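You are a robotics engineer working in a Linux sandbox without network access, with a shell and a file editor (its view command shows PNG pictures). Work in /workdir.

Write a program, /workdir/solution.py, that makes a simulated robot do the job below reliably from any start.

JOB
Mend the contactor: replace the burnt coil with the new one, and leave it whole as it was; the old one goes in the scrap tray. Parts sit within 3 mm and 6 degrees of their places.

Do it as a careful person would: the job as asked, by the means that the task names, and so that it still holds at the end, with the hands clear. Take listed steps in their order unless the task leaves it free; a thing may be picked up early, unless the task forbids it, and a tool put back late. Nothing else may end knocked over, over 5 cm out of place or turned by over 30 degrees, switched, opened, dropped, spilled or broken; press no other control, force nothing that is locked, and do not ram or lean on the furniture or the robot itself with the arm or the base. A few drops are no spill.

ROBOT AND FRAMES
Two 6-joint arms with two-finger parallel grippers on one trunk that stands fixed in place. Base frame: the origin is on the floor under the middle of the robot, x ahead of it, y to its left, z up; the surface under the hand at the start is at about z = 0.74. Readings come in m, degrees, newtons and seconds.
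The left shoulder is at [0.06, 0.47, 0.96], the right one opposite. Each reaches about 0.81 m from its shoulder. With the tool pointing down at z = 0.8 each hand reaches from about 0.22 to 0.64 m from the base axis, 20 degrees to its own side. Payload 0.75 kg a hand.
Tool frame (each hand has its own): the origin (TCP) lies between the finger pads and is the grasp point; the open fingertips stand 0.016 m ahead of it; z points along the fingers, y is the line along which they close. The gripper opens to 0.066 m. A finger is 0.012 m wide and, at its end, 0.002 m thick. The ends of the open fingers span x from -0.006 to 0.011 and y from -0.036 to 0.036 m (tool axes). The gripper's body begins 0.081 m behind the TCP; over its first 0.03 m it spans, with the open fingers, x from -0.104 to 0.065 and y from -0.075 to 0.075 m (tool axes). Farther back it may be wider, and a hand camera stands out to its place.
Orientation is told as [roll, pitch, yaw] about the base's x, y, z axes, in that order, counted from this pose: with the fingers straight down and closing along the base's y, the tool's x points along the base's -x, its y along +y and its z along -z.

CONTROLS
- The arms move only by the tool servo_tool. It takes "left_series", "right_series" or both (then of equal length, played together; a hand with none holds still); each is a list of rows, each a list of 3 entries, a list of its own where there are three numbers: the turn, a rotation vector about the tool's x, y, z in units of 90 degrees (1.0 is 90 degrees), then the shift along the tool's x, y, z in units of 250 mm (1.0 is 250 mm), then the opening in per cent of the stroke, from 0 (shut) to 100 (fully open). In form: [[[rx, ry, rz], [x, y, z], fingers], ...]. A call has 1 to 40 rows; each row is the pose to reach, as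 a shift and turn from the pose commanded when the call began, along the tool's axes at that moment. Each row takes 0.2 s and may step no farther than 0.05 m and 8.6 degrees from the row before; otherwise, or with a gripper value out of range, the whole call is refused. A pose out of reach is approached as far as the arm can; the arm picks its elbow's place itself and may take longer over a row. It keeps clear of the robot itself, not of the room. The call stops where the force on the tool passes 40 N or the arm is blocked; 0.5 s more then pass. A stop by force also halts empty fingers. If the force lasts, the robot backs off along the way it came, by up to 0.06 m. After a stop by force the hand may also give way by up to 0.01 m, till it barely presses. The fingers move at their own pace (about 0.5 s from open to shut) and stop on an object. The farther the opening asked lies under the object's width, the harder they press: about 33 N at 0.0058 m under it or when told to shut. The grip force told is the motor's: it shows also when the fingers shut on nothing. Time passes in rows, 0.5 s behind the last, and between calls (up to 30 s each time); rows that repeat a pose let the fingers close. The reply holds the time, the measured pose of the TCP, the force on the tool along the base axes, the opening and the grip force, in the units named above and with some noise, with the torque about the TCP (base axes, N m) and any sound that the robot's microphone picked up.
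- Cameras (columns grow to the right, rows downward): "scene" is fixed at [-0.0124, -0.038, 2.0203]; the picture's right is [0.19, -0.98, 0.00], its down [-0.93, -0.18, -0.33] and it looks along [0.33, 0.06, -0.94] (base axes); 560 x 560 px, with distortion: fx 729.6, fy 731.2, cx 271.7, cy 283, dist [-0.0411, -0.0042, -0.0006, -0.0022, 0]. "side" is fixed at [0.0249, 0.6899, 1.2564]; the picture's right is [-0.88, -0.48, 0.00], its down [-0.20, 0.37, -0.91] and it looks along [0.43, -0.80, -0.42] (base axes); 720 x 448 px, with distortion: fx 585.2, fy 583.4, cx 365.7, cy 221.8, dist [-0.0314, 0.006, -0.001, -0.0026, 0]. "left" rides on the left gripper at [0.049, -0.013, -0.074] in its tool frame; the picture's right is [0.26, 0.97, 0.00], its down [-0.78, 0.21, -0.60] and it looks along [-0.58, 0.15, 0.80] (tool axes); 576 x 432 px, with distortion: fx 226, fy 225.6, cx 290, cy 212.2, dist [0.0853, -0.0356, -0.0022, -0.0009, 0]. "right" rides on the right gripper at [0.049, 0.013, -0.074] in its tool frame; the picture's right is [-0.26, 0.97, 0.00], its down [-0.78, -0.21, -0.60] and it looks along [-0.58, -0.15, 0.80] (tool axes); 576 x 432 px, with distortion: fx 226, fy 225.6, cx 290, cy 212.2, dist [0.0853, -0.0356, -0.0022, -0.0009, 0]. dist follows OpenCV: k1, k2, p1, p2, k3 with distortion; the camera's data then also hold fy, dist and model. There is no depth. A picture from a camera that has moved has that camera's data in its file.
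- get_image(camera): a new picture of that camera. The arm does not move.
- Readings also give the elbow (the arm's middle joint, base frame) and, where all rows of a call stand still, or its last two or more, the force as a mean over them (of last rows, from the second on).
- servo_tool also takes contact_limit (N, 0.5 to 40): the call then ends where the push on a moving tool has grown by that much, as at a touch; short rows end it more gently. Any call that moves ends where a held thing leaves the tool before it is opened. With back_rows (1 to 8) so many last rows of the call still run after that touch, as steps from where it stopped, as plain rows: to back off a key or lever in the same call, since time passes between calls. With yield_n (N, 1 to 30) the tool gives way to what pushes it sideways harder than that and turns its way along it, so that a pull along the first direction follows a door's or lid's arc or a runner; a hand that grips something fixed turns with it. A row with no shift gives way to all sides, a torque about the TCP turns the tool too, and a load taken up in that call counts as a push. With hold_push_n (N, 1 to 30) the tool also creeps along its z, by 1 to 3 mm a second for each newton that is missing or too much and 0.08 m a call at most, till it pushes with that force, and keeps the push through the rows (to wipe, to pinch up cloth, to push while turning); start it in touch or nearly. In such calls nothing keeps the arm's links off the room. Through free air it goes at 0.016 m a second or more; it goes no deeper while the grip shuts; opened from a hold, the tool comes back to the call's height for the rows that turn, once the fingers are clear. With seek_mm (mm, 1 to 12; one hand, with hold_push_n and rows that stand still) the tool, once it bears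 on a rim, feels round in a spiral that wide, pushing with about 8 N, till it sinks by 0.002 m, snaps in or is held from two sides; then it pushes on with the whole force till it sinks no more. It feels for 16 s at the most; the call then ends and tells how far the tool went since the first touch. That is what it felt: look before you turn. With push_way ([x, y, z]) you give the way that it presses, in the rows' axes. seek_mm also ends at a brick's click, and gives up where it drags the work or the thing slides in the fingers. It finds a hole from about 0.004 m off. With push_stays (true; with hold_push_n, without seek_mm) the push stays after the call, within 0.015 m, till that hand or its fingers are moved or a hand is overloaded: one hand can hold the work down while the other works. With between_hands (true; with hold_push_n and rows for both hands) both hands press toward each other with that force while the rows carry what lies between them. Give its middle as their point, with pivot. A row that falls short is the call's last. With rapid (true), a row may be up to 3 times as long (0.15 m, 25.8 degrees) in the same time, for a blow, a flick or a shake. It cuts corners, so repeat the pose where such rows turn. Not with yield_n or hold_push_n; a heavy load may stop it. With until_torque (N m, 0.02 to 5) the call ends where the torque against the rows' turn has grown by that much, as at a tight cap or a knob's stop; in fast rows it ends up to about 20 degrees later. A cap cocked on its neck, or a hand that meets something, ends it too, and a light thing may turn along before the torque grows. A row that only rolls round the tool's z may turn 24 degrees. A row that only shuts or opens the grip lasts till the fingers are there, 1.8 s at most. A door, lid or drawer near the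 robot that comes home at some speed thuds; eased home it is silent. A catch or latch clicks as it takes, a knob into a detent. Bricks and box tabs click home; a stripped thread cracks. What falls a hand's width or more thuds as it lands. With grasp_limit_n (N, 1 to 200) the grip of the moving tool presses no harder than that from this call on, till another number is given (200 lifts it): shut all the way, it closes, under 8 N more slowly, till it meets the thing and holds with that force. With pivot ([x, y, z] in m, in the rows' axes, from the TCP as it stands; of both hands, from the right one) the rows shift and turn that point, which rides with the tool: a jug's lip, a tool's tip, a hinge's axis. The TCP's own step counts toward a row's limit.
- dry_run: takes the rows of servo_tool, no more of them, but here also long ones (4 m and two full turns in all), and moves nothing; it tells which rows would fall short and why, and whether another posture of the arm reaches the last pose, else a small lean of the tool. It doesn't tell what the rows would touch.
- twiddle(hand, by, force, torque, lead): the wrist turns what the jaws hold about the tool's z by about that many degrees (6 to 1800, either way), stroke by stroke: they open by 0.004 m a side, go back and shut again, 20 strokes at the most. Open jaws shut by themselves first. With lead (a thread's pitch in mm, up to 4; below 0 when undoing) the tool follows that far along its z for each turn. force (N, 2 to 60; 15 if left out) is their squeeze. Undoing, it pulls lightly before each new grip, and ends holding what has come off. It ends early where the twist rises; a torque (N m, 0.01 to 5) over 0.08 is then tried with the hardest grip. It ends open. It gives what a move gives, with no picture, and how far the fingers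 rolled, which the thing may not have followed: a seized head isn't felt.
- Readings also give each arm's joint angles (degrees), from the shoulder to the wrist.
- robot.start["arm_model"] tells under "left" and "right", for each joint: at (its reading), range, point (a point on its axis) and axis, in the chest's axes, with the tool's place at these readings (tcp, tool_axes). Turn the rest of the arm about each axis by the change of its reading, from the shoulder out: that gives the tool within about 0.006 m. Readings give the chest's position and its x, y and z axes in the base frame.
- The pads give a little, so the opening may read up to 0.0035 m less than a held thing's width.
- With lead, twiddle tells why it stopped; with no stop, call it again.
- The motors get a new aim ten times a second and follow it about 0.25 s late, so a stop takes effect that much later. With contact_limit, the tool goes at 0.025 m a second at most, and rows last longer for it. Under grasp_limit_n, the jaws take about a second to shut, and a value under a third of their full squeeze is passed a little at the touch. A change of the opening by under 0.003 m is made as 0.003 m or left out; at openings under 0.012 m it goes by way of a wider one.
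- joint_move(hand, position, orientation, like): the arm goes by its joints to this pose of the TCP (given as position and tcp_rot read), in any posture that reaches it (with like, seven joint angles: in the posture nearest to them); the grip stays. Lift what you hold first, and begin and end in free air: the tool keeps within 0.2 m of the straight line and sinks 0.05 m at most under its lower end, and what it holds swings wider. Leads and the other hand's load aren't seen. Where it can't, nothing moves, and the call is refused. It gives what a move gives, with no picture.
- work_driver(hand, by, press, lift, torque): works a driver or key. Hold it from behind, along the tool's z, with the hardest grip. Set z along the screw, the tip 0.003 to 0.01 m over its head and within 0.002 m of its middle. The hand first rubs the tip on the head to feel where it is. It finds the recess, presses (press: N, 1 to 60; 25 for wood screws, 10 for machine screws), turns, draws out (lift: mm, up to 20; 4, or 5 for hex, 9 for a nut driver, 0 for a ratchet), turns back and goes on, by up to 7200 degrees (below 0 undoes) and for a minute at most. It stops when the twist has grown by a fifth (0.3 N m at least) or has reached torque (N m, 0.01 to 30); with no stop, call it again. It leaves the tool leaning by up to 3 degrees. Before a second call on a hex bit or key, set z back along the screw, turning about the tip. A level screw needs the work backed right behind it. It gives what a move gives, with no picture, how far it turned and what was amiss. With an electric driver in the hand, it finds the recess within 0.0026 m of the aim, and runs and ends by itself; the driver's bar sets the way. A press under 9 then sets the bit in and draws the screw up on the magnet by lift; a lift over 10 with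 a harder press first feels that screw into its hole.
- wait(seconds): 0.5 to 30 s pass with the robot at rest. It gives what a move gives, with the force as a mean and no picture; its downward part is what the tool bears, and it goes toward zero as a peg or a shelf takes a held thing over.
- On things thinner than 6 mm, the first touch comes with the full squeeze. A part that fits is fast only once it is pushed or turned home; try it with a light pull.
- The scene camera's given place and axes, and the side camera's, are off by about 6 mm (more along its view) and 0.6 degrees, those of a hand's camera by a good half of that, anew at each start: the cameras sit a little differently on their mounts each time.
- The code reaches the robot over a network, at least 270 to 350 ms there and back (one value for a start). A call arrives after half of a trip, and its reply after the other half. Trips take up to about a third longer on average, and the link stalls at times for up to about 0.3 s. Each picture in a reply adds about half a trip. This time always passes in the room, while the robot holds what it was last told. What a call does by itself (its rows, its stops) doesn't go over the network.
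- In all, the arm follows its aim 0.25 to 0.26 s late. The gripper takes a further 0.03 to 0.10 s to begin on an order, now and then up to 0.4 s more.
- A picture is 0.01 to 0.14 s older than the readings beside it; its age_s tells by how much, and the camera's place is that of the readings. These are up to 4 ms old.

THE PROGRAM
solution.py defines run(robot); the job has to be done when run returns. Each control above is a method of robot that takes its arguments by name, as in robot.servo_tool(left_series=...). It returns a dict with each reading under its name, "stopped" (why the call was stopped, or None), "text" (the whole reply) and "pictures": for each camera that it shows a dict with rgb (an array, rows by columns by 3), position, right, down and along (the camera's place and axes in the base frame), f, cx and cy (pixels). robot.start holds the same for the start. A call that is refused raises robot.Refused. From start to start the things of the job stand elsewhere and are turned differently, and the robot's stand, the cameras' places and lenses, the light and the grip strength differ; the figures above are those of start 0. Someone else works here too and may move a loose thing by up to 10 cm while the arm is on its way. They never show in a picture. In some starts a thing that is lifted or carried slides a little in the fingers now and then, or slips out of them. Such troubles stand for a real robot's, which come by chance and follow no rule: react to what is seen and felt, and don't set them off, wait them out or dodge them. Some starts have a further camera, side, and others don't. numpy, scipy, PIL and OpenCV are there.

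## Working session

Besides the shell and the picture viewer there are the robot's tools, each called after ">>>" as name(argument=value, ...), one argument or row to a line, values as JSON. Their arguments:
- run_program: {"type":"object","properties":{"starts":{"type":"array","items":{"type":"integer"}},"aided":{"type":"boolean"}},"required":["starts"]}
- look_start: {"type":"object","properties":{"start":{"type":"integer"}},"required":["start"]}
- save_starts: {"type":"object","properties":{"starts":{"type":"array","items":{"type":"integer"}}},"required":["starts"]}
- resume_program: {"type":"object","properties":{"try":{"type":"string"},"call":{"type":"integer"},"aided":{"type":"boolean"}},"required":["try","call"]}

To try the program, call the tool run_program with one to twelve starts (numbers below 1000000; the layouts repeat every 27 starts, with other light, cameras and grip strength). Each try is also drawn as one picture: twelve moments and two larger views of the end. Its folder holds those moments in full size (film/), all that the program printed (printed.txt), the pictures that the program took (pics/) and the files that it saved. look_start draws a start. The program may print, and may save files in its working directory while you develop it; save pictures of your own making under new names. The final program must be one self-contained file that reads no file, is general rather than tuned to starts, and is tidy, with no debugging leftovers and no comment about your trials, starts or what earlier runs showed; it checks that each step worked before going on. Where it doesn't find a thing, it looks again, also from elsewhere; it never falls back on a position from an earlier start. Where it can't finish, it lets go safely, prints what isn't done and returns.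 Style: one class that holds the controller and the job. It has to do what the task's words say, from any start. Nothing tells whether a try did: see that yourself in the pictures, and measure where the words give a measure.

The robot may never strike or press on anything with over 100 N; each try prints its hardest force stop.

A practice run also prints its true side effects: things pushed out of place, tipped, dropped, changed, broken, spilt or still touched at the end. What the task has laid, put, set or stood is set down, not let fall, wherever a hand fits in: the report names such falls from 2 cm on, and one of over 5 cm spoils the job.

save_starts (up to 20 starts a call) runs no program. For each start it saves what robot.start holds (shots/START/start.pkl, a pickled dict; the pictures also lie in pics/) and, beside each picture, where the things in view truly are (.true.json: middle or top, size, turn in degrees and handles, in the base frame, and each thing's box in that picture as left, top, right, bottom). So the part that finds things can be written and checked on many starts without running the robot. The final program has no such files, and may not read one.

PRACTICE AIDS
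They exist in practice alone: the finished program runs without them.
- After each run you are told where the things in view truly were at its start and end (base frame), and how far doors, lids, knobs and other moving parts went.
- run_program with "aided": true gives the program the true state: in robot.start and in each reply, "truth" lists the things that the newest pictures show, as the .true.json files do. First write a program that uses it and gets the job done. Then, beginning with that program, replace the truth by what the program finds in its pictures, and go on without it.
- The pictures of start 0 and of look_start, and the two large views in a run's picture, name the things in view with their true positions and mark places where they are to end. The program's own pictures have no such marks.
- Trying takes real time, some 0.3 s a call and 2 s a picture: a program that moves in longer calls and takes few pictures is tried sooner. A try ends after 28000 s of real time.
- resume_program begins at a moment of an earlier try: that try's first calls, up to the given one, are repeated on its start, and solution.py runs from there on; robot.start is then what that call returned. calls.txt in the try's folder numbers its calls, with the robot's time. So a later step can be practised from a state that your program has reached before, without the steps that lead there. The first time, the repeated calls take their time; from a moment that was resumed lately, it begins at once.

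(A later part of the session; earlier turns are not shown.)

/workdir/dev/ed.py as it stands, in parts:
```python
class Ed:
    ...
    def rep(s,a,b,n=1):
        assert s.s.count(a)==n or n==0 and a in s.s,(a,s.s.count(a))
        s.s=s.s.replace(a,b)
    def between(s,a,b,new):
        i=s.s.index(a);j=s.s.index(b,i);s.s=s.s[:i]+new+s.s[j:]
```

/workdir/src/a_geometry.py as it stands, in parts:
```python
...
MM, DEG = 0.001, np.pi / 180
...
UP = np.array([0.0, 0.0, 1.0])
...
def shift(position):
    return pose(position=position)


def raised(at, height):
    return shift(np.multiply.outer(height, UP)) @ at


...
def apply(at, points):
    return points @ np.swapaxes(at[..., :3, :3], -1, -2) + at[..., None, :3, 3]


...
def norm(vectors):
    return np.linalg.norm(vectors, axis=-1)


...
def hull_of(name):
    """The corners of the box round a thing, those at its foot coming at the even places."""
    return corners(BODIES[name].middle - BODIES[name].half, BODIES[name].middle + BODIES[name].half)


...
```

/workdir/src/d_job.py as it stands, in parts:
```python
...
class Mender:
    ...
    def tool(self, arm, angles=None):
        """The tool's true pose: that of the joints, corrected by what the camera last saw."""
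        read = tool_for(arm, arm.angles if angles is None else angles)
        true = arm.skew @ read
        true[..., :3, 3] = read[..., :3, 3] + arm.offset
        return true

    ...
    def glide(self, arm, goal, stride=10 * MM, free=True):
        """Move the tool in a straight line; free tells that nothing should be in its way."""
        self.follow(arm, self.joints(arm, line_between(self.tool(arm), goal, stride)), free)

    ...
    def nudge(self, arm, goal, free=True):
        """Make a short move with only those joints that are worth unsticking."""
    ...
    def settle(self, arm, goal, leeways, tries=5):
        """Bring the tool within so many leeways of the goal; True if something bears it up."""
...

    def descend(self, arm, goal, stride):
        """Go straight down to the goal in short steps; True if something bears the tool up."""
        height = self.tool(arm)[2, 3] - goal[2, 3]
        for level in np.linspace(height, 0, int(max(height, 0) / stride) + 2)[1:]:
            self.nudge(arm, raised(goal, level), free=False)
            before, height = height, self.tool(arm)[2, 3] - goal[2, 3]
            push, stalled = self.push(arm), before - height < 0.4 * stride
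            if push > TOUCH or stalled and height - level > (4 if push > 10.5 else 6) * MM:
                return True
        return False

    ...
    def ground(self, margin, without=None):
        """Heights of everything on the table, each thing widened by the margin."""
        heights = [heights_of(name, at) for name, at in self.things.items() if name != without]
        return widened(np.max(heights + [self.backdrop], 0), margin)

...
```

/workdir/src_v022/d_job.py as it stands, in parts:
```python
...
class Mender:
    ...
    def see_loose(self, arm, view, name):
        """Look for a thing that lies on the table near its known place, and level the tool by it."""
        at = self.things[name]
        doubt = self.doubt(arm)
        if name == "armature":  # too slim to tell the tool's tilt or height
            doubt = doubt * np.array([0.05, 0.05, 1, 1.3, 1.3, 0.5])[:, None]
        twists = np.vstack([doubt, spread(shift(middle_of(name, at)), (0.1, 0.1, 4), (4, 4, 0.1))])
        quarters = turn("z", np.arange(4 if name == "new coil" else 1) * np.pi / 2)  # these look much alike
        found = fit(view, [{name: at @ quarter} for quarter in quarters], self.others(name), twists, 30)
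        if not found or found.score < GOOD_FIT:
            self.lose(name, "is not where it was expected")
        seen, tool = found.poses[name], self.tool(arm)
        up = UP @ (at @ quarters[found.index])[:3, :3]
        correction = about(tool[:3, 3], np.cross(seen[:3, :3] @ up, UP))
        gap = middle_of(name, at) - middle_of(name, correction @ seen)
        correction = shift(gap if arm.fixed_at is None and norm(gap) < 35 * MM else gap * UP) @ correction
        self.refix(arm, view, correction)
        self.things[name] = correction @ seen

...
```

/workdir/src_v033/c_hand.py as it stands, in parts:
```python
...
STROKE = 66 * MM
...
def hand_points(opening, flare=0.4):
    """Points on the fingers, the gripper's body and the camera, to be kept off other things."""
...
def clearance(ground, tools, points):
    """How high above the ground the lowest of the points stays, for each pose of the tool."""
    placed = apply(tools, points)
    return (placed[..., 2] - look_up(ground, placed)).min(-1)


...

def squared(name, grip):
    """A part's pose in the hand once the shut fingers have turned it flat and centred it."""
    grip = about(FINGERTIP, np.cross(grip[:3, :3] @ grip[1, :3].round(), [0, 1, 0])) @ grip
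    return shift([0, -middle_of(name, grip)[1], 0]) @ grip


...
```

```bash
cd /workdir && sed -n 330,600p src/d_job.py
```

```text
        self.things[name] = correction @ seen
        self.see_terminals(view, name)

    def see_grip(self, arm, view, margin=0.0):
        """Measure how the held part sits; a change has to fit better by the margin. False if unseen."""
        name, tool, others = arm.holds, self.tool(arm), self.others(arm.holds)
        at, pads = self.held(arm), tool @ shift(10 * MM * UP)
        same, near = spread(pads, [0.1] * 3, [0.1] * 3), spread(pads, (0.6, 0.8, 0.6), (1.5, 0.8, 1.5))
        slid = spread(pads, (0.8, 6, 0.8), (5, 0.8, 5))
        fits = [fit(view, [{name: at}], others, twists, tries)
                for twists, tries in ((same, 1), (near, 12), (slid, 40))]
        found = best_of(fits, (0, margin, margin + 0.08), FAIR_FIT)
        if found:
            arm.grip = inverse(tool) @ found.poses[name]
            return True
        swings = about(pads[:3, 3], np.outer(np.arange(15, 360, 15) * DEG, tool[:3, 1])) @ at
        found = fit(view, [{name: swing} for swing in swings], others, slid, 6)
        if found and found.score > GOOD_FIT:
            arm.grip = inverse(tool) @ found.poses[name]
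            raise RuntimeError(f"the {name} has swung round in the fingers")
        return False

    def see_seated(self, arm, name):
        """Measure where a part lies in or on the contactor, trusting its seat if it sank home."""
        doubt, trust, least = 1, 0.35 if name == "armature" else 0.22, GOOD_FIT
        if name in self.lost:
            doubt, trust, least = 3, 0.1, SURE_FIT
        view, at, seat = self.hand_view(arm), self.things[name], self.seat_of(name)
        self.see_base(arm, view, without=name)
        guesses = ((seat, spread(seat, (0.1, 0.1, 0.6), (0.7, 0.7, 0.3)), 6),
                   (at, doubt * spread(at, (4, 3, 1.5), (1.5, 1.5, 4)), 40 * doubt ** 2))
        found = best_of([fit(view, [{name: guess}], self.others(name), twists, tries)
                         for guess, twists, tries in guesses], (0, trust), least)
        if not found:
            self.lose(name, "can't be made out in the contactor")
        self.things[name] = found.poses[name]
        self.see_terminals(view, name)

    def see(self, arm, name):
        view = self.hand_view(arm)
        if not self.is_seated(name):
            self.see_loose(arm, view, name)
            return
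        self.see_base(arm, view)
        if name == "burnt coil":
            self.see_label(view)

    def search(self, view, name, doubt=np.zeros((0, 6)), faces=1):
        """Look all over a view for a thing on the mat or in the tray; its fits, the best first."""
        others, rests, fits = self.others(name), rests_of(name)[:faces, :24 // BODIES[name].symmetry], []
        colours = colour_map(view)
        places = sightings(view, colours, name, others, 3)
        if faces > 1 and "tray" in others:
            places.append(others["tray"][:3, 3] + TRAY_FLOOR * UP)
        for place in places:
            guesses = [{name: at} for at in shift(place) @ rests.reshape(-1, 4, 4)]
            if name == "base":
                for guess in guesses:
                    guess["cover"] = raised(guess[name], BODIES["cover"].seat)
            ray = place - view.camera[:3, 3]
            parallax = np.append(np.zeros(3), 0.5 * BODIES[name].half[2] * (ray / ray[2] - UP))
            twists = np.vstack([doubt, parallax, spread(shift(place), (0.1, 0.1, 5), (9, 9, 0.5))])
            found = fit(view, guesses, others, twists, 1)
            if found and wears_its_colours(view, colours, name, found.poses):
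                guess = guesses[found.index][name]
                slid = (middle_of(name, found.poses[name]) - middle_of(name, guess)) * (1 - UP)
                found.at = shift(slid) @ about(place, rotvec_of(found.correction) * UP) @ guess
                fits.append(found)
        return sorted(fits, key=lambda found: -found.evidence)

    def hover(self, place, height=0.0):
        """Bring the nearer hand to where its camera sees all round a place at that height."""
        arm = self.arms[int(place[1] < 0)]
        way = place[:2] - arm.shoulder[:2]
        lean = np.arctan2(max(norm(way) - 0.45, 0), 0.32)
        self.make_way(arm)
        self.travel(arm, shift([*place[:2], TABLE + height]) @ turn("z", np.arctan2(way[1], way[0]))
                    @ turn("y", np.pi - lean) @ shift((arm.lengths[2] - 0.32 / np.cos(lean)) * UP))
        return arm

    def look_on_table(self, place, name):
        """Look for a thing round a place. Gives a score, lower off the bare table, and the pose."""
        faces = 1 if name in ("base", "tray") else 5 if "coil" in name else 6  # a coil's flip shows later
        arm = self.hover(place)
        for found in self.search(self.hand_view(arm), name, self.doubt(arm), faces):
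            clutter = look_up(self.backdrop, middle_of(name, found.at)) - self.backdrop.min()
            if found.score - 10 * clutter > GOOD_FIT and found.size > LEAST_SIZE:
                return found.score - 10 * clutter, found.at
        return 0, None

    def look_on_contactor(self, name):
        """Look for a part in, on or against the contactor. Gives a score and the pose."""
        seat = self.seat_of(name)
        arm = self.hover(seat[:3, 3], 50 * MM)
        view = self.hand_view(arm)
        with suppress(RuntimeError):
            self.see_base(arm, view)
        perches = perches_of(name, seat, self.ground(0), np.random.default_rng(int(self.reading["time"])))
        twists = np.vstack([self.doubt(arm), spread(raised(seat, 10 * MM), (4, 4, 4), (4, 4, 3))])
        found = fit(view, [{name: at} for at in perches], self.others(name), twists, 1)
        if (found and found.score > SURE_FIT and found.size > LEAST_SIZE
                and wears_its_colours(view, colour_map(view), name, found.poses)):
            self.things.update(found.poses)
            with suppress(RuntimeError):
                self.see_seated(arm, name)
                at = self.things.pop(name)
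                return found.score - 0.15 * (not self.is_over_base(name, at)), at
        self.things.pop(name, None)
        return 0, None

    def find(self, name):
        """Look for a thing at hints, then all over, asking less of its best fit with each look."""
        last, best = self.lost.get(name), (0, None)
        hints = [middle_of(name, found.at) for found in self.search(self.scene_view(), name)]
        hints[1:1] = [] if last is None else [middle_of(name, last)]
        looks = [partial(self.look_on_table, place) for place in hints + SWEEP]
        if last is not None and name != "tray":
            near = self.is_over_base(name, last, 30 * MM)
            looks.insert(0 if near else len(hints), self.look_on_contactor)
        for count, look in enumerate(looks):
            score, at = best = max(best, look(name), key=lambda seen: seen[0])
            if score > max(FINE_FIT - 0.04 * count, GOOD_FIT if name == "tray" else SURE_FIT):
                self.things[name] = nearest_like(name, at, at if last is None else last)
                return
        raise RuntimeError(f"the {name} was not found")

    def map_table(self, view):
        """Map the mat round the contactor, and allow for whatever may rise beyond the bare table."""
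        colours, pixels = colour_map(view), project(view, MAP_POINTS)
        green = np.isin(colours, ("mat", "shade")) | silhouette(view, self.things, 4)
        green, beige = (sample(mask.astype(np.uint8), pixels) for mask in (green, colours == "beige"))
        regions = cv2.connectedComponents(cv2.morphologyEx(green, cv2.MORPH_CLOSE, np.ones((7, 7))))[1]
        base = self.things["base"][:3, 3]
        self.mat = regions == look_up(regions, base)
        bare = cv2.morphologyEx(beige, cv2.MORPH_OPEN, disc(8)) | self.mat
        bare = cv2.morphologyEx(bare, cv2.MORPH_CLOSE, disc(8)) > 0
        rise = hidden_heights(bare, view.camera[:3, 3], base[0])
        rise[MAP_POINTS[..., 0] < TRUNK_REACH] = TRUNK_HEIGHT
        self.backdrop = (TABLE + rise).astype(np.float32)

    def survey(self):
        """Calibrate the hands' cameras, find the things and map the table."""
        for arm in self.arms:
            self.calibrate(arm, self.robot.start["pictures"][arm.side])
        view = self.scene_view()
        for name in ("base", "tray", "new coil"):
            fits = self.search(view, name)
            if fits and fits[0].score > GOOD_FIT:
                self.things[name] = fits[0].at
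            else:
                self.find(name)
            if name == "base":
                self.things.update({part: self.seat_of(part) for part, _ in STEPS[:4]})
        self.map_table(view)
        return True

    # ------------------------------------------------------------ planning

    def seat_of(self, name):
        return raised(self.things["base"], BODIES[name].seat)

    def is_seated(self, name):
        distance, angle = misfit(name, self.things[name], self.seat_of(name))
        return name != "base" and distance < 3.2 * MM and angle < 4 * DEG

    def is_over_base(self, name, at, margin=0.0):
        offset = apply(inverse(self.things["base"]), middle_of(name, at)[None])[0]
        return (np.abs(offset) < BODIES["base"].half + margin)[:2].all()

    def is_at(self, name, where):
        """Whether a part was last seen in its seat, aside or in the tray."""
        if where == "seat":
            return self.is_seated(name) and name not in self.lost and (name != "cover" or self.latched)
        if where == "aside":
            return not self.is_over_base(name, self.things[name])
        spot = apply(inverse(self.things["tray"]) @ self.things[name], hull_of(name))
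        return np.abs(spot[:, :2]).max() < 53 * MM and spot[:, 2].min() < TRAY_FLOOR + 4 * MM

    def free_spots(self, name, rests):
        """Poses for a part on the free mat, with a cost for those that are cramped or far off."""
        taken = ~self.mat | (self.ground(6 * MM, name) > TABLE + MM)
        for missing in self.lost.keys() - self.things.keys():
            taken |= norm((MAP_POINTS - self.lost[missing][:3, 3])[..., :2]) < 0.09
        room = distance_from(taken)
        places = MAP_POINTS[::10, ::10][room[::10, ::10] > 30 * MM]
        spots = (shift(places)[:, None] @ rests.reshape(-1, 4, 4)).reshape(-1, 4, 4)
        gap = look_up(room, apply(spots, BODIES[name].points[::12])).min(1)
        way = norm(spots[:, :2, 3] - self.things["base"][:2, 3])
        cost = (np.maximum(55 * MM - gap, 0) / (20 * MM)) ** 2 + 3 * way
        return spots[gap > 18 * MM], cost[gap > 18 * MM]

    def goals(self, name, where):
        """Poses in which a part may end up, with their costs."""
        if where == "aside":
            spots, costs = self.free_spots(name, pose(rotvec_of(self.things["base"])))
            far = np.min([norm(spots[:, :2, 3] - arm.shoulder[:2]) for arm in self.arms], 0) - 0.44
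            central = 0.14 - np.abs(spots[:, 1, 3])  # the middle is kept free for handing parts over
            return spots, costs + 15 * np.maximum(far, 0) + 10 * np.maximum(central, 0)
        if where == "tray":
            poses = raised(self.things["tray"], TRAY_FLOOR) @ rests_of(name).reshape(-1, 4, 4)
            return poses, 4.0 * (poses[:, 2, 2] < 0.5)
        return self.seat_of(name)[None], np.zeros(1)

    def efforts(self, arm, name, places, grasps):
        """The cost of each grasp (columns) on the part at each place (rows); infinite if it fails."""
        if len(places) > 250:
            return np.vstack([self.efforts(arm, name, half, grasps) for half in np.array_split(places, 2)])
        tools = places[:, None] @ grasps
        span = norm(tools[..., :3, 3] - arm.offset - arm.lengths[2] * tools[..., :3, 2] - arm.shoulder)
        lean = np.arccos(np.clip(-tools[..., 2, 2], -1, 1))
        able = (span < 0.57) & (span > 0.27) & (lean < 56 * DEG) & (np.abs(tools[..., 2, 1]) < 0.4)
        costs, tools, span, lean = np.full(able.shape, np.inf), tools[able], span[able], lean[able]
        if able.any():
            _, shoulder, _, _, wrist, roll = self.joints(arm, tools).T / DEG
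            limited = (shoulder > -13) | (wrist > 116) | (wrist < 20) | (np.abs(roll) > 160)
            snug = (width_in(name, grasps) + SLACK)[np.nonzero(able)[1]]
            blocked, grazing, cramped, tight = (
                clearance(self.ground(margin * MM, name), tools, hand_points(*fingers)) < 0.5 * MM
                for margin, *fingers in ((0, snug, 0), (0, snug), (6, snug), (14, STROKE)))
            stretch = np.maximum(span - 0.51, 0) / 0.025
            strain = (lean / (25 * DEG)) ** 2 + stretch ** 3 + (roll / 180) ** 2
            costs[able] = np.where(limited | blocked, np.inf, strain + 30 * grazing + 3 * cramped + tight)
        return costs

    def refuge(self, arm):
        """A pose on the mat for the held part, upright if may be, and not where it just went wrong."""
        self.mat &= norm((MAP_POINTS - self.held(arm)[:3, 3])[..., :2]) > 10 * MM
        for fall in (6 * MM, 15 * MM):  # the fingertips may meet the mat before the part does
            for rests in rests_of(arm.holds):
                spots, costs = self.free_spots(arm.holds, rests)
                costs += self.efforts(arm, arm.holds, raised(spots, fall), inverse(arm.grip)[None])[:, 0]
                if np.isfinite(costs).any():
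                    return spots[costs.argmin()]
        raise RuntimeError(f"there is no room to set down the {arm.holds}")

    def plan(self, name, where):
        """The next move of a part toward its place: the arm, the grasp, the goal and its kind.

        Where no one grasp serves well at both ends, the part stops on the mat and is taken anew. A
        fallen part may have to stand on end before that, and even first be turned as it lies.
        """
        def efforts(places, grasps):
            return np.array([self.efforts(arm, name, places, grasps) for arm in self.arms])

        start, grasps, rests = self.things[name][None], grasps_of(name, where == "seat"), rests_of(name)
        grasps = grasps[np.minimum((start @ grasps)[:, 2, 2], grasps[:, 2, 2]) < -0.5]
        takes = grasps @ CANTS[:, None]
        picks = np.array([efforts(start, some) + cost for some, cost in zip(takes, (0, 15, 15))])
        cants, picks = picks.argmin(0), picks.min(0)
        ends, end_costs = self.goals(name, where)
        drops = efforts(ends, grasps) + end_costs[:, None]
        if where == "seat":
            drops += 12 * (grasps[:, 2, 2] > -np.cos(32 * DEG))
        costs = picks + drops
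        for stands, bearable in ((rests[0], 7), (rests[1:3], np.inf), (rests[3:], np.inf)):
            if costs.min(initial=np.inf) < bearable:
                break
            spots, spot_costs = self.free_spots(name, stands)
            keep = np.argsort(spot_costs + 20 * np.abs(spots[:, 1, 3]))[:1500]
            stops = efforts(spots[keep], grasps)
            onward = (stops + drops.min(1, initial=np.inf)[:, None]).min((0, 2)) + spot_costs[keep] + 3
            drops = stops + onward[:, None]
            if (picks + drops).min(initial=np.inf) < costs.min(initial=np.inf):
                costs, ends, where = picks + drops, spots[keep], "aside"
        if not np.isfinite(costs).any():
            self.lose(name, "can't be taken as it lies")
        side, end, grasp = np.unravel_index(costs.argmin(), costs.shape)
        return self.arms[side], takes[cants[side, 0, grasp], grasp], ends[end], where

    # ------------------------------------------------------------ handling
```

```bash
cd /workdir && sed -n 600,820p src/d_job.py; cat dev/hook.py; cat dev/build.sh
```

```text
    def approach(self, arm, name, grasp):
        """Bring the open fingers just over a part, looking at it on the way."""
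        planned = self.things[name]
        self.travel(arm, raised(planned @ grasp @ shift(-30 * MM * UP), 30 * MM))
        for look in range(4):
            self.see(arm, name)
            distance, angle = misfit(name, self.things[name], planned)
            if distance > 20 * MM or angle > 12 * DEG:
                raise RuntimeError(f"the {name} does not lie as was thought")
            top, goal = apply(self.things[name], hull_of(name))[:, 2].max(), self.things[name] @ grasp
            if look and norm((goal - self.tool(arm))[:2, 3]) < 4 * MM:
                break
            depth = top - apply(goal, hand_points(STROKE))[:, 2].min()
            self.settle(arm, raised(goal, depth + 7 * MM), 3)

    def feel_for_mat(self, arm, name, goal):
        """Fix the tool's height by touch, beside a part too slim to show how far away it is."""
        if self.descend(arm, raised(goal, -25 * MM), 5 * MM):
            self.relax(arm)
            height = clearance(self.ground(0, name), self.tool(arm), hand_points(self.width(arm)))
            arm.offset = arm.offset - min(height, 8 * MM) * UP
        self.glide(arm, raised(goal, 4 * MM))

    def pick(self, arm, name, grasp):
        """Take hold of a part, and check by the fingers' width that it is held."""
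        self.approach(arm, name, grasp)
        goal = self.things[name] @ grasp
        if clearance(self.ground(14 * MM, name), goal, hand_points(STROKE)) < 0:
            self.set_fingers(arm, width_in(name, grasp) + SLACK)
        if name == "armature" and name in self.lost and not self.is_over_base(name, self.things[name]):
            self.feel_for_mat(arm, name, goal)
        if self.descend(arm, raised(goal, 1.5 * MM), 6 * MM) or self.settle(arm, goal, 1.5, tries=4):
            height = (self.tool(arm) - goal)[2, 3]
            if height > 6 * MM:
                self.lose(name, "does not let the fingers down beside it")
            self.relax(arm)
            self.glide(arm, raised(goal, height + 2 * MM))
        self.set_fingers(arm, 0)
        if abs(self.width(arm) - width_in(name, grasp) + 0.7 * MM) > 2.5 * MM:
            self.lose(name, "is not between the fingers")
        arm.holds, arm.grip = name, squared(name, inverse(self.tool(arm)) @ self.things.pop(name))
        self.lost.pop(name, None)
        self.latched &= name != "cover"

    def release(self, arm):
        """Let go of a part that rests on something, and rise to where the camera sees it."""
        self.relax(arm)
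        self.things[arm.holds], arm.holds = self.held(arm), None
        self.set_fingers(arm, self.width(arm) + SLACK)
        self.glide(arm, raised(self.tool(arm), 38 * MM))
        self.set_fingers(arm, STROKE)

    def set_down(self, arm, goal, in_tray=False):
        """Lower the held part until the mat or the tray bears it, let go and look at it."""
        name = arm.holds
        self.travel(arm, goal @ inverse(arm.grip))
        view = self.hand_view(arm)
        self.see_grip(arm, view)
        if in_tray:
            before = self.things["tray"]
            self.see_loose(arm, view, "tray")
            goal = self.things["tray"] @ inverse(before) @ goal
        tool = goal @ inverse(arm.grip)
        self.settle(arm, raised(tool, 8 * MM), 4)
        if not self.descend(arm, raised(tool, -24 * MM), 4 * MM):
            raise RuntimeError(f"nothing bears the {name}")
        self.release(arm)
        arm.offset = arm.offset + (middle_of(name, goal) - middle_of(name, self.things[name])) * UP
        self.things[name] = goal
        self.see_loose(arm, self.hand_view(arm), name)

    def abandon(self, arm):
        """Lay the held part on whatever is beneath it."""
        name, tool = arm.holds, self.tool(arm)
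        self.descend(arm, raised(tool, TABLE - 20 * MM - tool[2, 3]), 6 * MM)
        self.release(arm)
        self.lose(name, "had to be let go")

    def line_up(self, arm, seat):
        """Look and correct until the shoulder alone lowers the held part into its guides."""
        name, shape = arm.holds, BODIES[arm.holds]
        foot, rim = hull_of(name)[::2], raised(seat, shape.rim - shape.seat)
        for look in range(5):
            view = self.hand_view(arm)
            if not self.see_grip(arm, view, 0.1 if name == "armature" else 0):
                raise RuntimeError(f"the {name} can't be made out in the hand")
            self.see_base(arm, view)
            gap = (self.held(arm) - rim)[2, 3]
            miss = apply(inverse(rim) @ self.swung(arm, self.tool(arm), -gap) @ arm.grip, foot) - foot
            aligned = np.abs(miss[:, :2]).max() < (0.6 + 0.25 * look) * MM and np.ptp(miss[:, 2]) < 3 * MM
            if aligned and gap < 9 * MM:
                break
            over = self.swung(arm, rim @ inverse(arm.grip), gap if 3 * MM < gap < 7 * MM else 5 * MM)
            self.settle(arm, over, 1.2 if gap < 10 * MM else 2, tries=4)
        entered = self.swung(arm, self.tool(arm), (rim - self.held(arm))[2, 3] - 4 * MM)
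        self.follow(arm, [self.joints(arm, entered)], free=False)

    def sink(self, arm, seat):
        """Lower the held part, circling under light pressure where it lands on a rim; True if home."""
        shape, tool = BODIES[arm.holds], seat @ inverse(arm.grip)
        circle = turn("z", np.arange(12) * np.pi / 6)[:, :3, 0]
        height = (self.tool(arm) - tool)[2, 3]
        landed = height > shape.rim - shape.seat - 2.5 * MM
        for radius, leeway in np.array([(1.5, 3), (1.8, 4), (2.4, 4), (2.7, 4)]) * MM:
            if landed:
                self.relax(arm)
                ring = shift(radius * circle) @ raised(tool, height - 4.5 * MM)
                self.follow(arm, self.joints(arm, ring), free=False)
            self.descend(arm, raised(tool, -8 * MM), 4.5 * MM)
            height = (self.tool(arm) - tool)[2, 3]
            landed = height > leeway
            if not landed:
                return True
        return False

    def insert(self, arm, seat):
        """Put the held part into its seat, let go and look at it."""
        name, shape = arm.holds, BODIES[arm.holds]
        self.glide(arm, raised(self.tool(arm), 20 * MM))
        self.see_grip(arm, self.hand_view(arm))
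        self.travel(arm, seat @ inverse(arm.grip))
        for _ in range(3):
            self.line_up(arm, seat)
            if self.sink(arm, seat):
                self.release(arm)
                self.see_seated(arm, name)
                return
            self.relax(arm)
            self.glide(arm, raised(seat @ inverse(arm.grip), shape.rim - shape.seat + 12 * MM), 6 * MM)
        raise RuntimeError(f"the {name} does not go in")

    def press_home(self, arm):
        """Push on the middle of the cover with shut fingers until it is heard to snap in."""
        over = self.tool(arm)
        top = apply(self.things["cover"], 2 * BODIES["cover"].middle[None])
        touching = shift((top - apply(over, FINGERTIP[None]))[0]) @ over
        self.set_fingers(arm, 0)
        self.settle(arm, raised(touching, 7 * MM), 4)
        for depth in np.arange(3, 46, 3) * MM:
            if not self.latched and self.push(arm) < 31:
                strayed = (self.tool(arm) - touching)[:3, 3] * (1 - UP)
                self.glide(arm, shift(-depth * UP - strayed) @ touching, 4 * MM, free=False)
        self.relax(arm)
        self.glide(arm, over)
        self.set_fingers(arm, STROKE)
        if not self.latched:
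            raise RuntimeError("the cover does not snap in")

    # ------------------------------------------------------------ the whole

    def advance(self, name, where):
        """Make the next move that takes a part toward its place; True once it is seen to be there."""
        for thing in (name, "tray") if where == "tray" else (name,):
            if thing not in self.things:
                self.find(thing)
        if self.is_at(name, where):
            return True
        arm, grasp, goal, where = self.plan(name, where)
        self.make_way(arm)
        self.pick(arm, name, grasp)
        if where == "seat":
            self.insert(arm, goal)
            if name == "cover" and self.is_seated(name):
                self.press_home(arm)
        else:
            self.set_down(arm, goal, in_tray=where == "tray")
        return False

    def recover(self):
        """Get the hands empty and clear after a step that went wrong."""
        for arm in self.arms:
            if arm.parked:
                continue
            self.relax(arm)
            if not arm.holds:
                self.set_fingers(arm, self.width(arm) + SLACK)
            if self.tool(arm)[2, 3] < TABLE + 0.12:
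                self.glide(arm, raised(self.tool(arm), 30 * MM))
            self.reckon_aim(arm)
            if arm.holds and self.mishaps > 4:
                self.abandon(arm)
            elif arm.holds:
                with suppress(RuntimeError):
                    self.see_grip(arm, self.hand_view(arm))
                self.set_down(arm, self.refuge(arm))
            self.set_fingers(arm, STROKE)
        self.mishaps = 0

    def withdraw(self):
        for arm in self.arms:
            self.park(arm)
        return True

    def persist(self, step, *arguments):
        """Repeat a step until it reports success, clearing up after each mishap; False if in vain."""
        for _ in range(12):
            try:
                if self.mishaps:
                    self.recover()
                if step(*arguments):
                    return True
            except Exception as trouble:  # whatever it is, the hands must end empty and clear
                print(f"Trouble: {trouble}.")
                self.mishaps += 1
        return False

    def mend(self):
        steps = list(STEPS)
        if self.persist(self.survey):
            while steps and self.persist(self.advance, *steps[0]):
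                del steps[0]
        self.persist(self.withdraw)
        if steps:
            print("Not done:", ", ".join(f"{name} to {where}" for name, where in steps))


def run(robot):
    Mender(robot).mend()


# ================================================================= development hooks
import pickle, time, traceback, sys
np.set_printoptions(suppress=True, precision=2, linewidth=200)
VERBOSE = 1
_fit = fit
_state = dict(n=0, robot=None)
def _t(): return _state['m'].reading['time']
def fit(view, guesses, fixed, twists, tries):
    f = _fit(view, guesses, fixed, twists, tries)
    _state['fits'].append(dict(pic=_state['n'] - 1, camera=view.camera.copy(), guesses=guesses, fixed=fixed, twists=twists, tries=tries, free=np.packbits(view.free), found=f and dict(poses=f.poses, score=f.score)))
    if f:
        n = list(f.poses)[0]; g = guesses[f.index][n]
        print(f'   fit p{_state["n"]-1} {list(f.poses)} s={f.score:.2f} n={f.size:.0f} u={f.surprise:.1f} d={(middle_of(n, f.poses[n]) - middle_of(n, g)) * 1000} r={rotvec_of(f.correction) / DEG}')
    else: print('   fit none', list(guesses[0]))
    return f
class Proxy:
    def __init__(s, robot): s.r = robot; s.start = robot.start; s.Refused = robot.Refused; s.log = []
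    def __getattr__(s, name):
        def call(**kw):
            o = getattr(s.r, name)(**kw)
            if name == 'get_image':
                _state['n'] += 1
                q = dict(o); q['pictures'] = {k: dict(p, rgb=None) for k, p in o['pictures'].items()}
                s.log.append((name, kw, q))
                if 'truth' in o: s.truth = o['truth']
            else: s.log.append((name, kw, o))
            return o
        return call
import zlib, base64
def snap(m, what, *a):
    _state['states'][len(m.robot.log)] = (what, a and a[0], zlib.compress(pickle.dumps(dict(arms=[vars(x) for x in m.arms], args=a, rest={k: v for k, v in vars(m).items() if k not in ('robot', 'arms', 'reading')}))))
class Dev(Mender):
    def advance(s, *a): snap(s, 'advance', *a); return Mender.advance(s, *a)
    def insert(s, arm, *a): snap(s, 'insert', arm.holds, arm.side, *a); return Mender.insert(s, arm, *a)
    def recover(s, *a): snap(s, 'recover'); return Mender.recover(s, *a)
    def follow(s, arm, path, free=True):
        q0 = arm.angles; f0 = arm.trim.copy(); l0 = arm.aim - q0; by = sys._getframe(1).f_code.co_name
        try: Mender.follow(s, arm, path, free)
        finally:
            q1 = arm.angles; qg = path[-1]; e = (s.tool(arm) - s.tool(arm, qg))[:3, 3] * 1000
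            _state['moves'].append(dict(side=arm.side, q0=q0, q1=q1, qg=qg, f0=f0, l0=l0, l1=arm.aim - q1, free=free, n=len(path), e=e, F=s.reading[arm.side + '_wrist_force'], by=by, t=_t()))
            if VERBOSE > 1: print(f'     mv t={_t():.0f} {by} n={len(path)} z={(s.tool(arm)[2,3]-TABLE)*1000:.1f} e={e} want={(qg-q0)/DEG} miss={(q1-qg)/DEG} F={s.reading[arm.side+"_wrist_force"]}')
    def command(s, arm, aims):
        try: Mender.command(s, arm, aims)
        finally:
            if s.reading.get('heard') or s.reading['stopped']: print(f'  t={_t():.0f} call {len(s.robot.log)} HEARD {s.reading.get("heard")} STOP {s.reading["stopped"]} F={s.reading[arm.side+"_wrist_force"]} w={s.width(arm)*1000:.1f}')
    def see_grip(s, arm, view, *a):
        g = arm.grip; ok = Mender.see_grip(s, arm, view, *a); d = (arm.grip - g)[:3, 3] * 1000; r = rotvec_of(arm.grip @ inverse(g)) / DEG
        if norm(d) > 1.5 or norm(r) > 1.5: print(f'  t={_t():.0f} p{_state["n"]-1} grip moved {d} {r}')
        if not ok: print('  UNSEEN grip')
        return ok
    def persist(s, step, *a):
        def traced(*b):
            try: return step(*b)
            except (RuntimeError, s.robot.Refused): raise
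            except Exception: print('CRASH', traceback.format_exc()); raise
        return Mender.persist(s, traced, *a)
    def calibrate(s, arm, picture):
        Mender.calibrate(s, arm, picture)
        if VERBOSE > 1: print('   mount', arm.side, round(arm.mount_score, 2), arm.mount[:3, 3] * 1000)
    def plan(s, name, where):
        r = Mender.plan(s, name, where)
        arm, g, goal, via = r; a, b = s.things[name] @ g, goal @ g
        d = lambda t: f'{t[:3,3]*1000} lean {np.arcsin(t[2,0])/-DEG:.0f} span {norm(t[:3,3]-arm.lengths[2]*t[:3,2]-arm.shoulder):.3f} roll {s.joints(arm,t)[5]/DEG:.0f}'
        print(f't={_t():.0f} call {len(s.robot.log)} p{_state["n"]} PLAN {name}->{where} {arm.side} via={via} up={s.things[name][2,:3].round(1)}>{goal[2,:3].round()} from {d(a)} to {d(b)}')
        return r
    def search(s, view, name, *a):
        r = Mender.search(s, view, name, *a)
        print(f'  t={_t():.0f} p{_state["n"]-1} SEARCH {name}', *[f'{f.score:.2f}/{f.size:.0f} {middle_of(name, f.at)[:2]*1000} up={f.at[2,:3].round()};' for f in r]); return r
    def look_on_contactor(s, name):
        r = Mender.look_on_contactor(s, name); print(f'  t={_t():.0f} p{_state["n"]-1} PERCH {name} {r[0]:.2f}'); return r
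    def set_fingers(s, arm, o):
        Mender.set_fingers(s, arm, o)
        if o == 0: print(f'  t={_t():.0f} grip {s.width(arm)*1000:.1f} F={s.reading[arm.side+"_wrist_force"]} skew={rotvec_of(arm.skew)/DEG} off={arm.offset*1000}')
    def line_up(s, arm, seat, *a):
        Mender.line_up(s, arm, seat, *a); m = inverse(seat) @ s.tool(arm) @ arm.grip
        print(f'  t={_t():.0f} p{_state["n"]-1} entered {m[:3,3]*1000} {rotvec_of(m)/DEG}')
    def descend(s, arm, goal, *a):
        r = Mender.descend(s, arm, goal, *a)
        print(f'  t={_t():.0f} descend touch={r} e={(s.tool(arm)-goal)[:3,3]*1000} F={s.reading[arm.side+"_wrist_force"]}')
        return r
    def sink(s, arm, seat):
        r = Mender.sink(s, arm, seat); m = inverse(seat) @ s.tool(arm) @ arm.grip
        print(f'  t={_t():.0f} sunk {r} {m[:3,3]*1000} {rotvec_of(m)/DEG}'); return r
    def see_seated(s, arm, name, *a, **k):
        Mender.see_seated(s, arm, name, *a, **k); m = inverse(s.seat_of(name)) @ s.things[name]
        print(f'  t={_t():.0f} SEATED? {name} {m[:3,3]*1000} {rotvec_of(m)/DEG}')
def run(robot):
    p = Proxy(robot); _state.update(n=0, fits=[], moves=[], states={}); m = _state['m'] = _state.get('cls', Dev)(p)
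    import io, contextlib; buf = io.StringIO()
    with contextlib.redirect_stdout(buf):
        try: m.mend()
        except Exception: print('CRASH', traceback.format_exc())
        print('END t', _t(), 'calls', len(p.log), 'pics', _state['n'], 'cpu', round(time.process_time()))
    if type(robot).__name__ != 'Offline': open('log.txt', 'w').write(buf.getvalue())
    print('\n'.join([l[:90] for l in buf.getvalue().split('\n') if l.startswith(('Trouble', 'Not done', 'END', 'CRASH')) or 'snap' in l][-7:]))
    if type(robot).__name__ != 'Offline': pickle.dump(dict(start=robot.start, log=p.log, fits=_state['fits'], moves=_state['moves'], states=_state['states']), open('record.pkl', 'wb'))

def resumed(robot, blob):
    p = Proxy(robot); _state.update(n=0, fits=[], moves=[], states={}); d = pickle.loads(zlib.decompress(base64.b64decode(blob)))
    m = _state['m'] = Dev.__new__(Dev); vars(m).update(d['rest']); m.robot, m.reading = p, robot.start
    m.arms = [SimpleNamespace(**x) for x in d['arms']]
    return m, d['args']
def finish(m):
    print('END t', _t(), 'calls', len(m.robot.log), 'pics', _state['n'], 'cpu', round(time.process_time()))
    pickle.dump(dict(start=m.robot.start, log=m.robot.log, fits=_state['fits'], moves=_state['moves'], states=_state['states']), open('record.pkl', 'wb'))
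#!/bin/bash
cd /workdir; cat src/a_geometry.py src/b_vision.py src/c_hand.py src/d_job.py > core.py
if [ "$1" = final ]; then cp core.py solution.py; else cat core.py dev/hook.py | sed "s/^VERBOSE = 1/VERBOSE = ${1:-1}/" > solution.py; fi
python3 -m py_compile solution.py && wc -l core.py
```

```bash
cd /workdir && cp -r src src_v036 && cat dev/so1.py && cat dev/t15.py dev/t22.py dev/resume.py && cat dev/ed.py && ls runs/036_start121 && cat runs/036_start121/*.txt | head -5; ls runs/036_start121/*.md 2>/dev/null
```

```text
# test set for the any-orientation search: hover views and first approach views with a good recorded fit
exec(open('/workdir/dev/rec.py').read())
S=[]
for d in sorted(glob.glob('/workdir/runs/03[0356]_*')+glob.glob('/workdir/runs/028_*')):
    if d.endswith(('121','120')): continue
    R=Rec(d.split('/')[-1]); seen=set()
    for f in R.fits:
        if not f['found'] or len(f['found']['poses'])!=1 or f['camera'][2,3]>1.5: continue
        name=list(f['found']['poses'])[0]
        if name in('tray','base') or len(f['guesses'])<20 or f['found']['score']<.7 or (f['pic'],name) in seen: continue
        at=f['found']['poses'][name]; v=R.view(f); e=outline(v,{name:at},f['fixed'])
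        if e.weights.sum()<130: continue
        seen.add((f['pic'],name))
        S.append(dict(run=d.split('/')[-1],pic=f['pic'],name=name,at=at,fixed=f['fixed'],camera=f['camera'],free=f['free'],picture=R.picture(f['pic']),score=f['found']['score']))
        print(S[-1]['run'],f['pic'],name,round(f['found']['score'],2),round(e.weights.sum()),round(norm(at[:3,3]-f['camera'][:3,3])*1000))
pickle.dump(S,open('/workdir/dev/so.pkl','wb'))

def run(robot):
    import io, contextlib
    m, a = resumed(robot, BLOB); buf = io.StringIO()
    steps = list(STEPS)[list(STEPS).index(a):]
    with contextlib.redirect_stdout(buf):
        try:
            while steps and m.persist(m.advance, *steps[0]): del steps[0]
            m.persist(m.withdraw); print('left', steps)
        except Exception: print('CRASH', traceback.format_exc())
        finish(m)
    open('log.txt', 'w').write(buf.getvalue())
    print('\n'.join([l[:90] for l in buf.getvalue().split('\n') if l.startswith(('Trouble', 'left', 'END', 'CRASH')) or 'snap' in l][-7:]))

def run(robot):
    import io, contextlib
    m, a = resumed(robot, BLOB); m.mishaps = 1; a = ('armature', 'seat'); buf = io.StringIO()
    steps = list(STEPS)[list(STEPS).index(a):]
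    with contextlib.redirect_stdout(buf):
        try:
            while steps and m.persist(m.advance, *steps[0]): del steps[0]
            m.persist(m.withdraw); print('left', steps)
        except Exception: print('CRASH', traceback.format_exc())
        finish(m)
    open('log.txt', 'w').write(buf.getvalue())
    print('\n'.join([l[:90] for l in buf.getvalue().split('\n') if l.startswith(('Trouble', 'left', 'END', 'CRASH')) or 'snap' in l][-7:]))
# usage: resume.py RUN CALL test.py [verbose]; without CALL lists the snapshots
import sys,pickle,base64,subprocess
d=pickle.load(open(f'/workdir/runs/{sys.argv[1]}/record.pkl','rb'))['states']
if len(sys.argv)<3: print({k:v[:2] for k,v in d.items()});sys.exit()
subprocess.run(['/workdir/dev/build.sh',(sys.argv+['1'])[4]])
open('/workdir/solution.py','a').write(f'\nBLOB={base64.b64encode(d[int(sys.argv[2])][2])!r}\n'+open(sys.argv[3]).read())
class Ed:
    def __init__(s,p): s.p='/workdir/'+p; s.s=open(s.p).read()
    def __enter__(s): return s
    def __exit__(s,t,*a):
        if t is None: open(s.p,'w').write(s.s)
    def rep(s,a,b,n=1):
        assert s.s.count(a)==n or n==0 and a in s.s,(a,s.s.count(a))
        s.s=s.s.replace(a,b)
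    def between(s,a,b,new):
        i=s.s.index(a);j=s.s.index(b,i);s.s=s.s[:i]+new+s.s[j:]
calls.txt
film
film.png
log.txt
pics
printed.txt
record.pkl
solution.py
1 3.7 s servo_tool
2 8.5 s servo_tool
3 8.8 s get_image
4 19.6 s servo_tool
5 19.9 s get_image
```

```bash
cd /workdir && python3 dev/resume.py 036_start120; grep -n -v '^     mv\|^   fit' runs/036_start120/log.txt | head -50
```

```text
{3: ('advance', 'cover'), 15: ('recover', ()), 18: ('advance', 'cover'), 38: ('recover', ()), 42: ('advance', 'cover'), 60: ('recover', ()), 64: ('advance', 'cover'), 82: ('recover', ()), 86: ('advance', 'cover'), 107: ('recover', ()), 111: ('advance', 'cover'), 129: ('recover', ()), 133: ('advance', 'cover'), 157: ('recover', ()), 161: ('advance', 'cover'), 179: ('recover', ()), 183: ('advance', 'cover'), 201: ('recover', ()), 205: ('advance', 'cover'), 223: ('recover', ()), 227: ('advance', 'cover'), 246: ('recover', ()), 250: ('advance', 'cover'), 268: ('recover', ())}
1:   mount left 0.94 [ 42.97 -12.76 -69.27]
2:   mount right 0.94 [ 46.43   8.59 -74.79]
8:  t=8 p0 SEARCH base 0.58/475 [447.34 193.88] up=[0. 0. 1.]; 0.25/415 [595.44  13.12] up=[0. 0. 1.]; 0.16/425 [ 334.06 -107.09] up=[0. 0. 1.];
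12:  t=8 p0 SEARCH tray 0.69/241 [320.15 158.59] up=[0. 0. 1.]; 0.29/245 [354.8  207.25] up=[0. 0. 1.];
16:  t=8 p0 SEARCH new coil 0.80/138 [328.8  -17.62] up=[0. 0. 1.]; 0.80/138 [329.33 -17.84] up=[0. 0. 1.]; 0.81/138 [329.21 -17.94] up=[0. 0. 1.];
17:t=8 call 3 p1 PLAN cover->aside left via=aside up=[0. 0. 1.]>[0. 0. 1.] from [447.34 191.38 822.  ] lean -0 span 0.481 roll 54 to [299.99 337.5  770.  ] lean -0 span 0.274 roll 61
19:   mount left 0.94 [ 42.97 -12.76 -69.27]
23:   mount left 0.94 [ 42.97 -12.76 -69.27]
30:  t=31 descend touch=False e=[-0.23  0.33 -0.54] F=[-12.4, 9.4, 2.8]
31:  t=32 grip 55.2 F=[-18.0, 13.2, 1.5] skew=[-2.15 -0.67  1.62] off=[-5.09 -3.69  2.76]
32:  t=35 call 15 HEARD pop STOP stopped in row 8 (left hand): the held thing left the tool; the commanded pose is now the measured one F=[-3.3, 3.2, -1.5] w=0.0
34:Trouble: the cover left the fingers.
39:  t=45 p3 SEARCH cover 0.25/201 [584.98 -22.31] up=[0. 0. 1.]; 0.22/234 [ 332.32 -105.43] up=[0. 0. 1.]; 0.15/253 [531.05 355.96] up=[0. 0. 1.];
41:   mount left 0.94 [ 42.97 -12.76 -69.27]
45:   mount left 0.94 [ 42.97 -12.76 -69.27]
49:  t=51 SEATED? cover [-0.21 12.14  5.22] [-12.71 -24.51  12.67]
50:  t=51 p5 PERCH cover 0.98
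51:t=51 call 23 p6 PLAN cover->aside left via=aside up=[ 0.4 -0.3  0.9]>[0. 0. 1.] from [435.42 205.57 824.63] lean 6 span 0.400 roll 14 to [299.99 334.41 769.29] lean -10 span 0.294 roll 42
53:   mount left 0.94 [ 42.97 -12.76 -69.27]
58:   mount left 0.96 [ 42.8  -12.95 -69.25]
68:  t=96 descend touch=True e=[ 2.5  -0.41 24.57] F=[-10.3, 7.9, 13.3]
69:Trouble: the cover does not let the fingers down beside it.
75:  t=106 p8 SEARCH cover 0.25/201 [585.03 -22.33] up=[0. 0. 1.]; 0.22/234 [ 334.96 -105.46] up=[0. 0. 1.]; 0.15/253 [530.98 356.13] up=[0. 0. 1.];
83:  t=111 SEATED? cover [-0.26 12.1   5.13] [-12.81 -24.63  12.96]
84:  t=111 p10 PERCH cover 0.98
85:t=111 call 47 p11 PLAN cover->aside left via=aside up=[ 0.4 -0.3  0.9]>[0. 0. 1.] from [435.32 205.55 824.52] lean 6 span 0.400 roll 14 to [299.99 334.41 769.29] lean -10 span 0.294 roll 42
98:  t=150 descend touch=True e=[ 1.02  0.43 24.05] F=[-2.7, 2.3, 12.3]
99:Trouble: the cover does not let the fingers down beside it.
105:  t=159 p13 SEARCH cover 0.24/201 [584.67 -22.24] up=[0. 0. 1.]; 0.22/234 [ 334.66 -105.45] up=[0. 0. 1.]; 0.15/253 [531.09 355.97] up=[0. 0. 1.];
113:  t=164 SEATED? cover [-0.28 11.91  5.43] [-12.64 -24.6   12.9 ]
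114:  t=164 p15 PERCH cover 0.98
115:t=164 call 69 p16 PLAN cover->aside left via=aside up=[ 0.4 -0.3  0.9]>[0. 0. 1.] from [435.33 205.28 824.83] lean 6 span 0.401 roll 14 to [299.99 334.41 769.29] lean -10 span 0.294 roll 43
128:  t=203 descend touch=True e=[ 0.49 -0.54 24.33] F=[-4.6, 0.9, 14.9]
129:Trouble: the cover does not let the fingers down beside it.
135:  t=212 p18 SEARCH cover 0.24/201 [584.73 -22.29] up=[0. 0. 1.]; 0.22/234 [ 332.63 -105.43] up=[0. 0. 1.]; 0.15/253 [531.08 355.81] up=[0. 0. 1.];
143:  t=218 SEATED? cover [-0.22 11.97  5.43] [-12.76 -24.57  13.02]
144:  t=218 p20 PERCH cover 0.98
145:t=218 call 91 p21 PLAN cover->aside left via=aside up=[ 0.4 -0.3  0.9]>[0. 0. 1.] from [435.4  205.39 824.83] lean 6 span 0.400 roll 14 to [299.99 334.41 769.29] lean -10 span 0.294 roll 42
161:  t=259 descend touch=True e=[-0.26  0.96 23.17] F=[-7.0, 2.3, 16.4]
162:Trouble: the cover does not let the fingers down beside it.
168:  t=268 p23 SEARCH cover 0.25/201 [585.05 -22.35] up=[0. 0. 1.]; 0.22/234 [ 335.27 -105.46] up=[0. 0. 1.]; 0.15/253 [531.05 355.88] up=[0. 0. 1.];
176:  t=274 SEATED? cover [ 0.02 12.07  5.42] [-12.56 -24.79  13.28]
177:  t=274 p25 PERCH cover 0.98
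178:t=274 call 116 p26 PLAN cover->aside left via=aside up=[ 0.4 -0.3  0.9]>[0. 0. 1.] from [435.56 205.35 824.79] lean 6 span 0.401 roll 13 to [299.99 334.41 769.29] lean -10 span 0.294 roll 43
191:  t=313 descend touch=True e=[ 0.62 -0.24 23.17] F=[-15.7, 11.6, 11.7]
192:Trouble: the cover does not let the fingers down beside it.
198:  t=322 p28 SEARCH cover 0.25/201 [584.78 -22.26] up=[0. 0. 1.]; 0.22/234 [ 337.83 -105.41] up=[0. 0. 1.]; 0.14/253 [531.07 355.94] up=[0. 0. 1.];
206:  t=328 SEATED? cover [  5.19 -13.6   13.13] [-12.53 -25.44  13.46]
207:  t=328 p30 PERCH cover 0.69
210:   mount right 0.94 [ 46.45   8.6  -75.03]
```

```bash
cd /workdir && python3 - <<'EOF'
exec(open('/workdir/dev/ed.py').read())
with Ed('src/a_geometry.py') as e:
    e.rep('''def raised(at, height):
    return shift(np.multiply.outer(height, UP)) @ at''','''def raised(at, height, way=UP):
    return shift(np.multiply.outer(height, way)) @ at''')
with Ed('src/c_hand.py') as e:
    e.rep('''def squared(name, grip):''','''def way_out(at, grasp):
    """The steepest way along the faces by which a part is grasped, for each unit of height."""
    normal = at[:3, :3] @ grasp[:3, 1].round()
    return (UP - normal * normal[2]) / (1 - normal[2] ** 2)


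def squared(name, grip):''')
with Ed('src/d_job.py') as e:
    e.rep('''    def descend(self, arm, goal, stride):
        """Go straight down to the goal in short steps; True if something bears the tool up."""''','''    def descend(self, arm, goal, stride, way=UP):
        """Go down to the goal in short steps; True if something bears the tool up."""''')
    e.rep('self.nudge(arm, raised(goal, level), free=False)','self.nudge(arm, raised(goal, level, way), free=False)')
    e.between('''            top, goal = apply(self.things[name], hull_of(name))''','''    def feel_for_mat''','''            at = self.things[name]
            goal, way = at @ grasp, way_out(at, grasp)
            gap = (self.tool(arm) - goal)[:3, 3]
            if look and norm(gap - gap[2] * way) < 4 * MM:
                break
            depth = apply(at, hull_of(name))[:, 2].max() - apply(goal, hand_points(STROKE))[:, 2].min()
            self.settle(arm, raised(goal, depth + 7 * MM, way), 3)

''')
    e.rep('''        goal = self.things[name] @ grasp
        if clearance(self.ground(14 * MM, name), goal''','''        goal, way = self.things[name] @ grasp, way_out(self.things[name], grasp)
        if clearance(self.ground(14 * MM, name), goal''')
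    e.rep('''        if self.descend(arm, raised(goal, 1.5 * MM), 6 * MM) or self.settle(arm, goal, 1.5, tries=4):''','''        if self.descend(arm, raised(goal, 1.5 * MM, way), 6 * MM, way) or self.settle(arm, goal, 1.5, 4):''')
    e.rep('self.glide(arm, raised(goal, height + 2 * MM))','self.glide(arm, raised(goal, height + 2 * MM, way))')
EOF
python3 dev/resume.py 036_start120 18 dev/t15.py 2
```

```text
1485 core.py
```

>>> resume_program(
  try="036_start120",
  call=18,
)

```text
start 120: the program ran to its end; ended at 412 s after 236 calls; force stops 0; side effects: none; picture: runs/037_start120/film.png
truly, at the start (base frame, m): new coil middle [0.332, -0.021, 0.755], turned 150.0 degrees; arc cover middle [0.45, 0.195, 0.809], turned -90.0 degrees; burnt coil middle [0.45, 0.195, 0.767], turned -90.0 degrees; scrap tray top [0.325, 0.156, 0.744], turned 11.0 degrees; scrap tray middle [0.325, 0.156, 0.755], turned 11.0 degrees; brown plug middle [0.335, -0.221, 0.746], turned -90.0 degrees; green plug middle [0.295, -0.233, 0.746], turned -90.0 degrees; blue plug middle [0.375, -0.221, 0.746], turned -90.0 degrees; grey plug middle [0.255, -0.245, 0.746], turned -90.0 degrees; leaflet middle [0.632, 0.168, 0.873], turned -85.0 degrees
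truly, at the end (base frame, m): new coil middle [0.451, 0.194, 0.767], turned -90.0 degrees; arc cover middle [0.45, 0.195, 0.809], turned -90.0 degrees; burnt coil middle [0.324, 0.156, 0.759], turned -50.0 degrees; scrap tray top [0.325, 0.156, 0.744], turned 11.0 degrees; grey plug middle [0.255, -0.245, 0.746], turned -90.0 degrees; green plug middle [0.295, -0.233, 0.746], turned -90.0 degrees; brown plug middle [0.335, -0.221, 0.746], turned -90.0 degrees; black plug middle [0.415, -0.233, 0.746], turned -90.0 degrees; blue plug middle [0.375, -0.221, 0.746], turned -90.0 degrees; scrap tray middle [0.325, 0.156, 0.755], turned 11.0 degrees; leaflet middle [0.632, 0.168, 0.873], turned -85.0 degrees
  t=401 call 232 HEARD snap STOP None F=[-8.3, 8.4, 21.9] w=0.0
left []
END t 412.0 calls 236 pics 45 cpu 54
```

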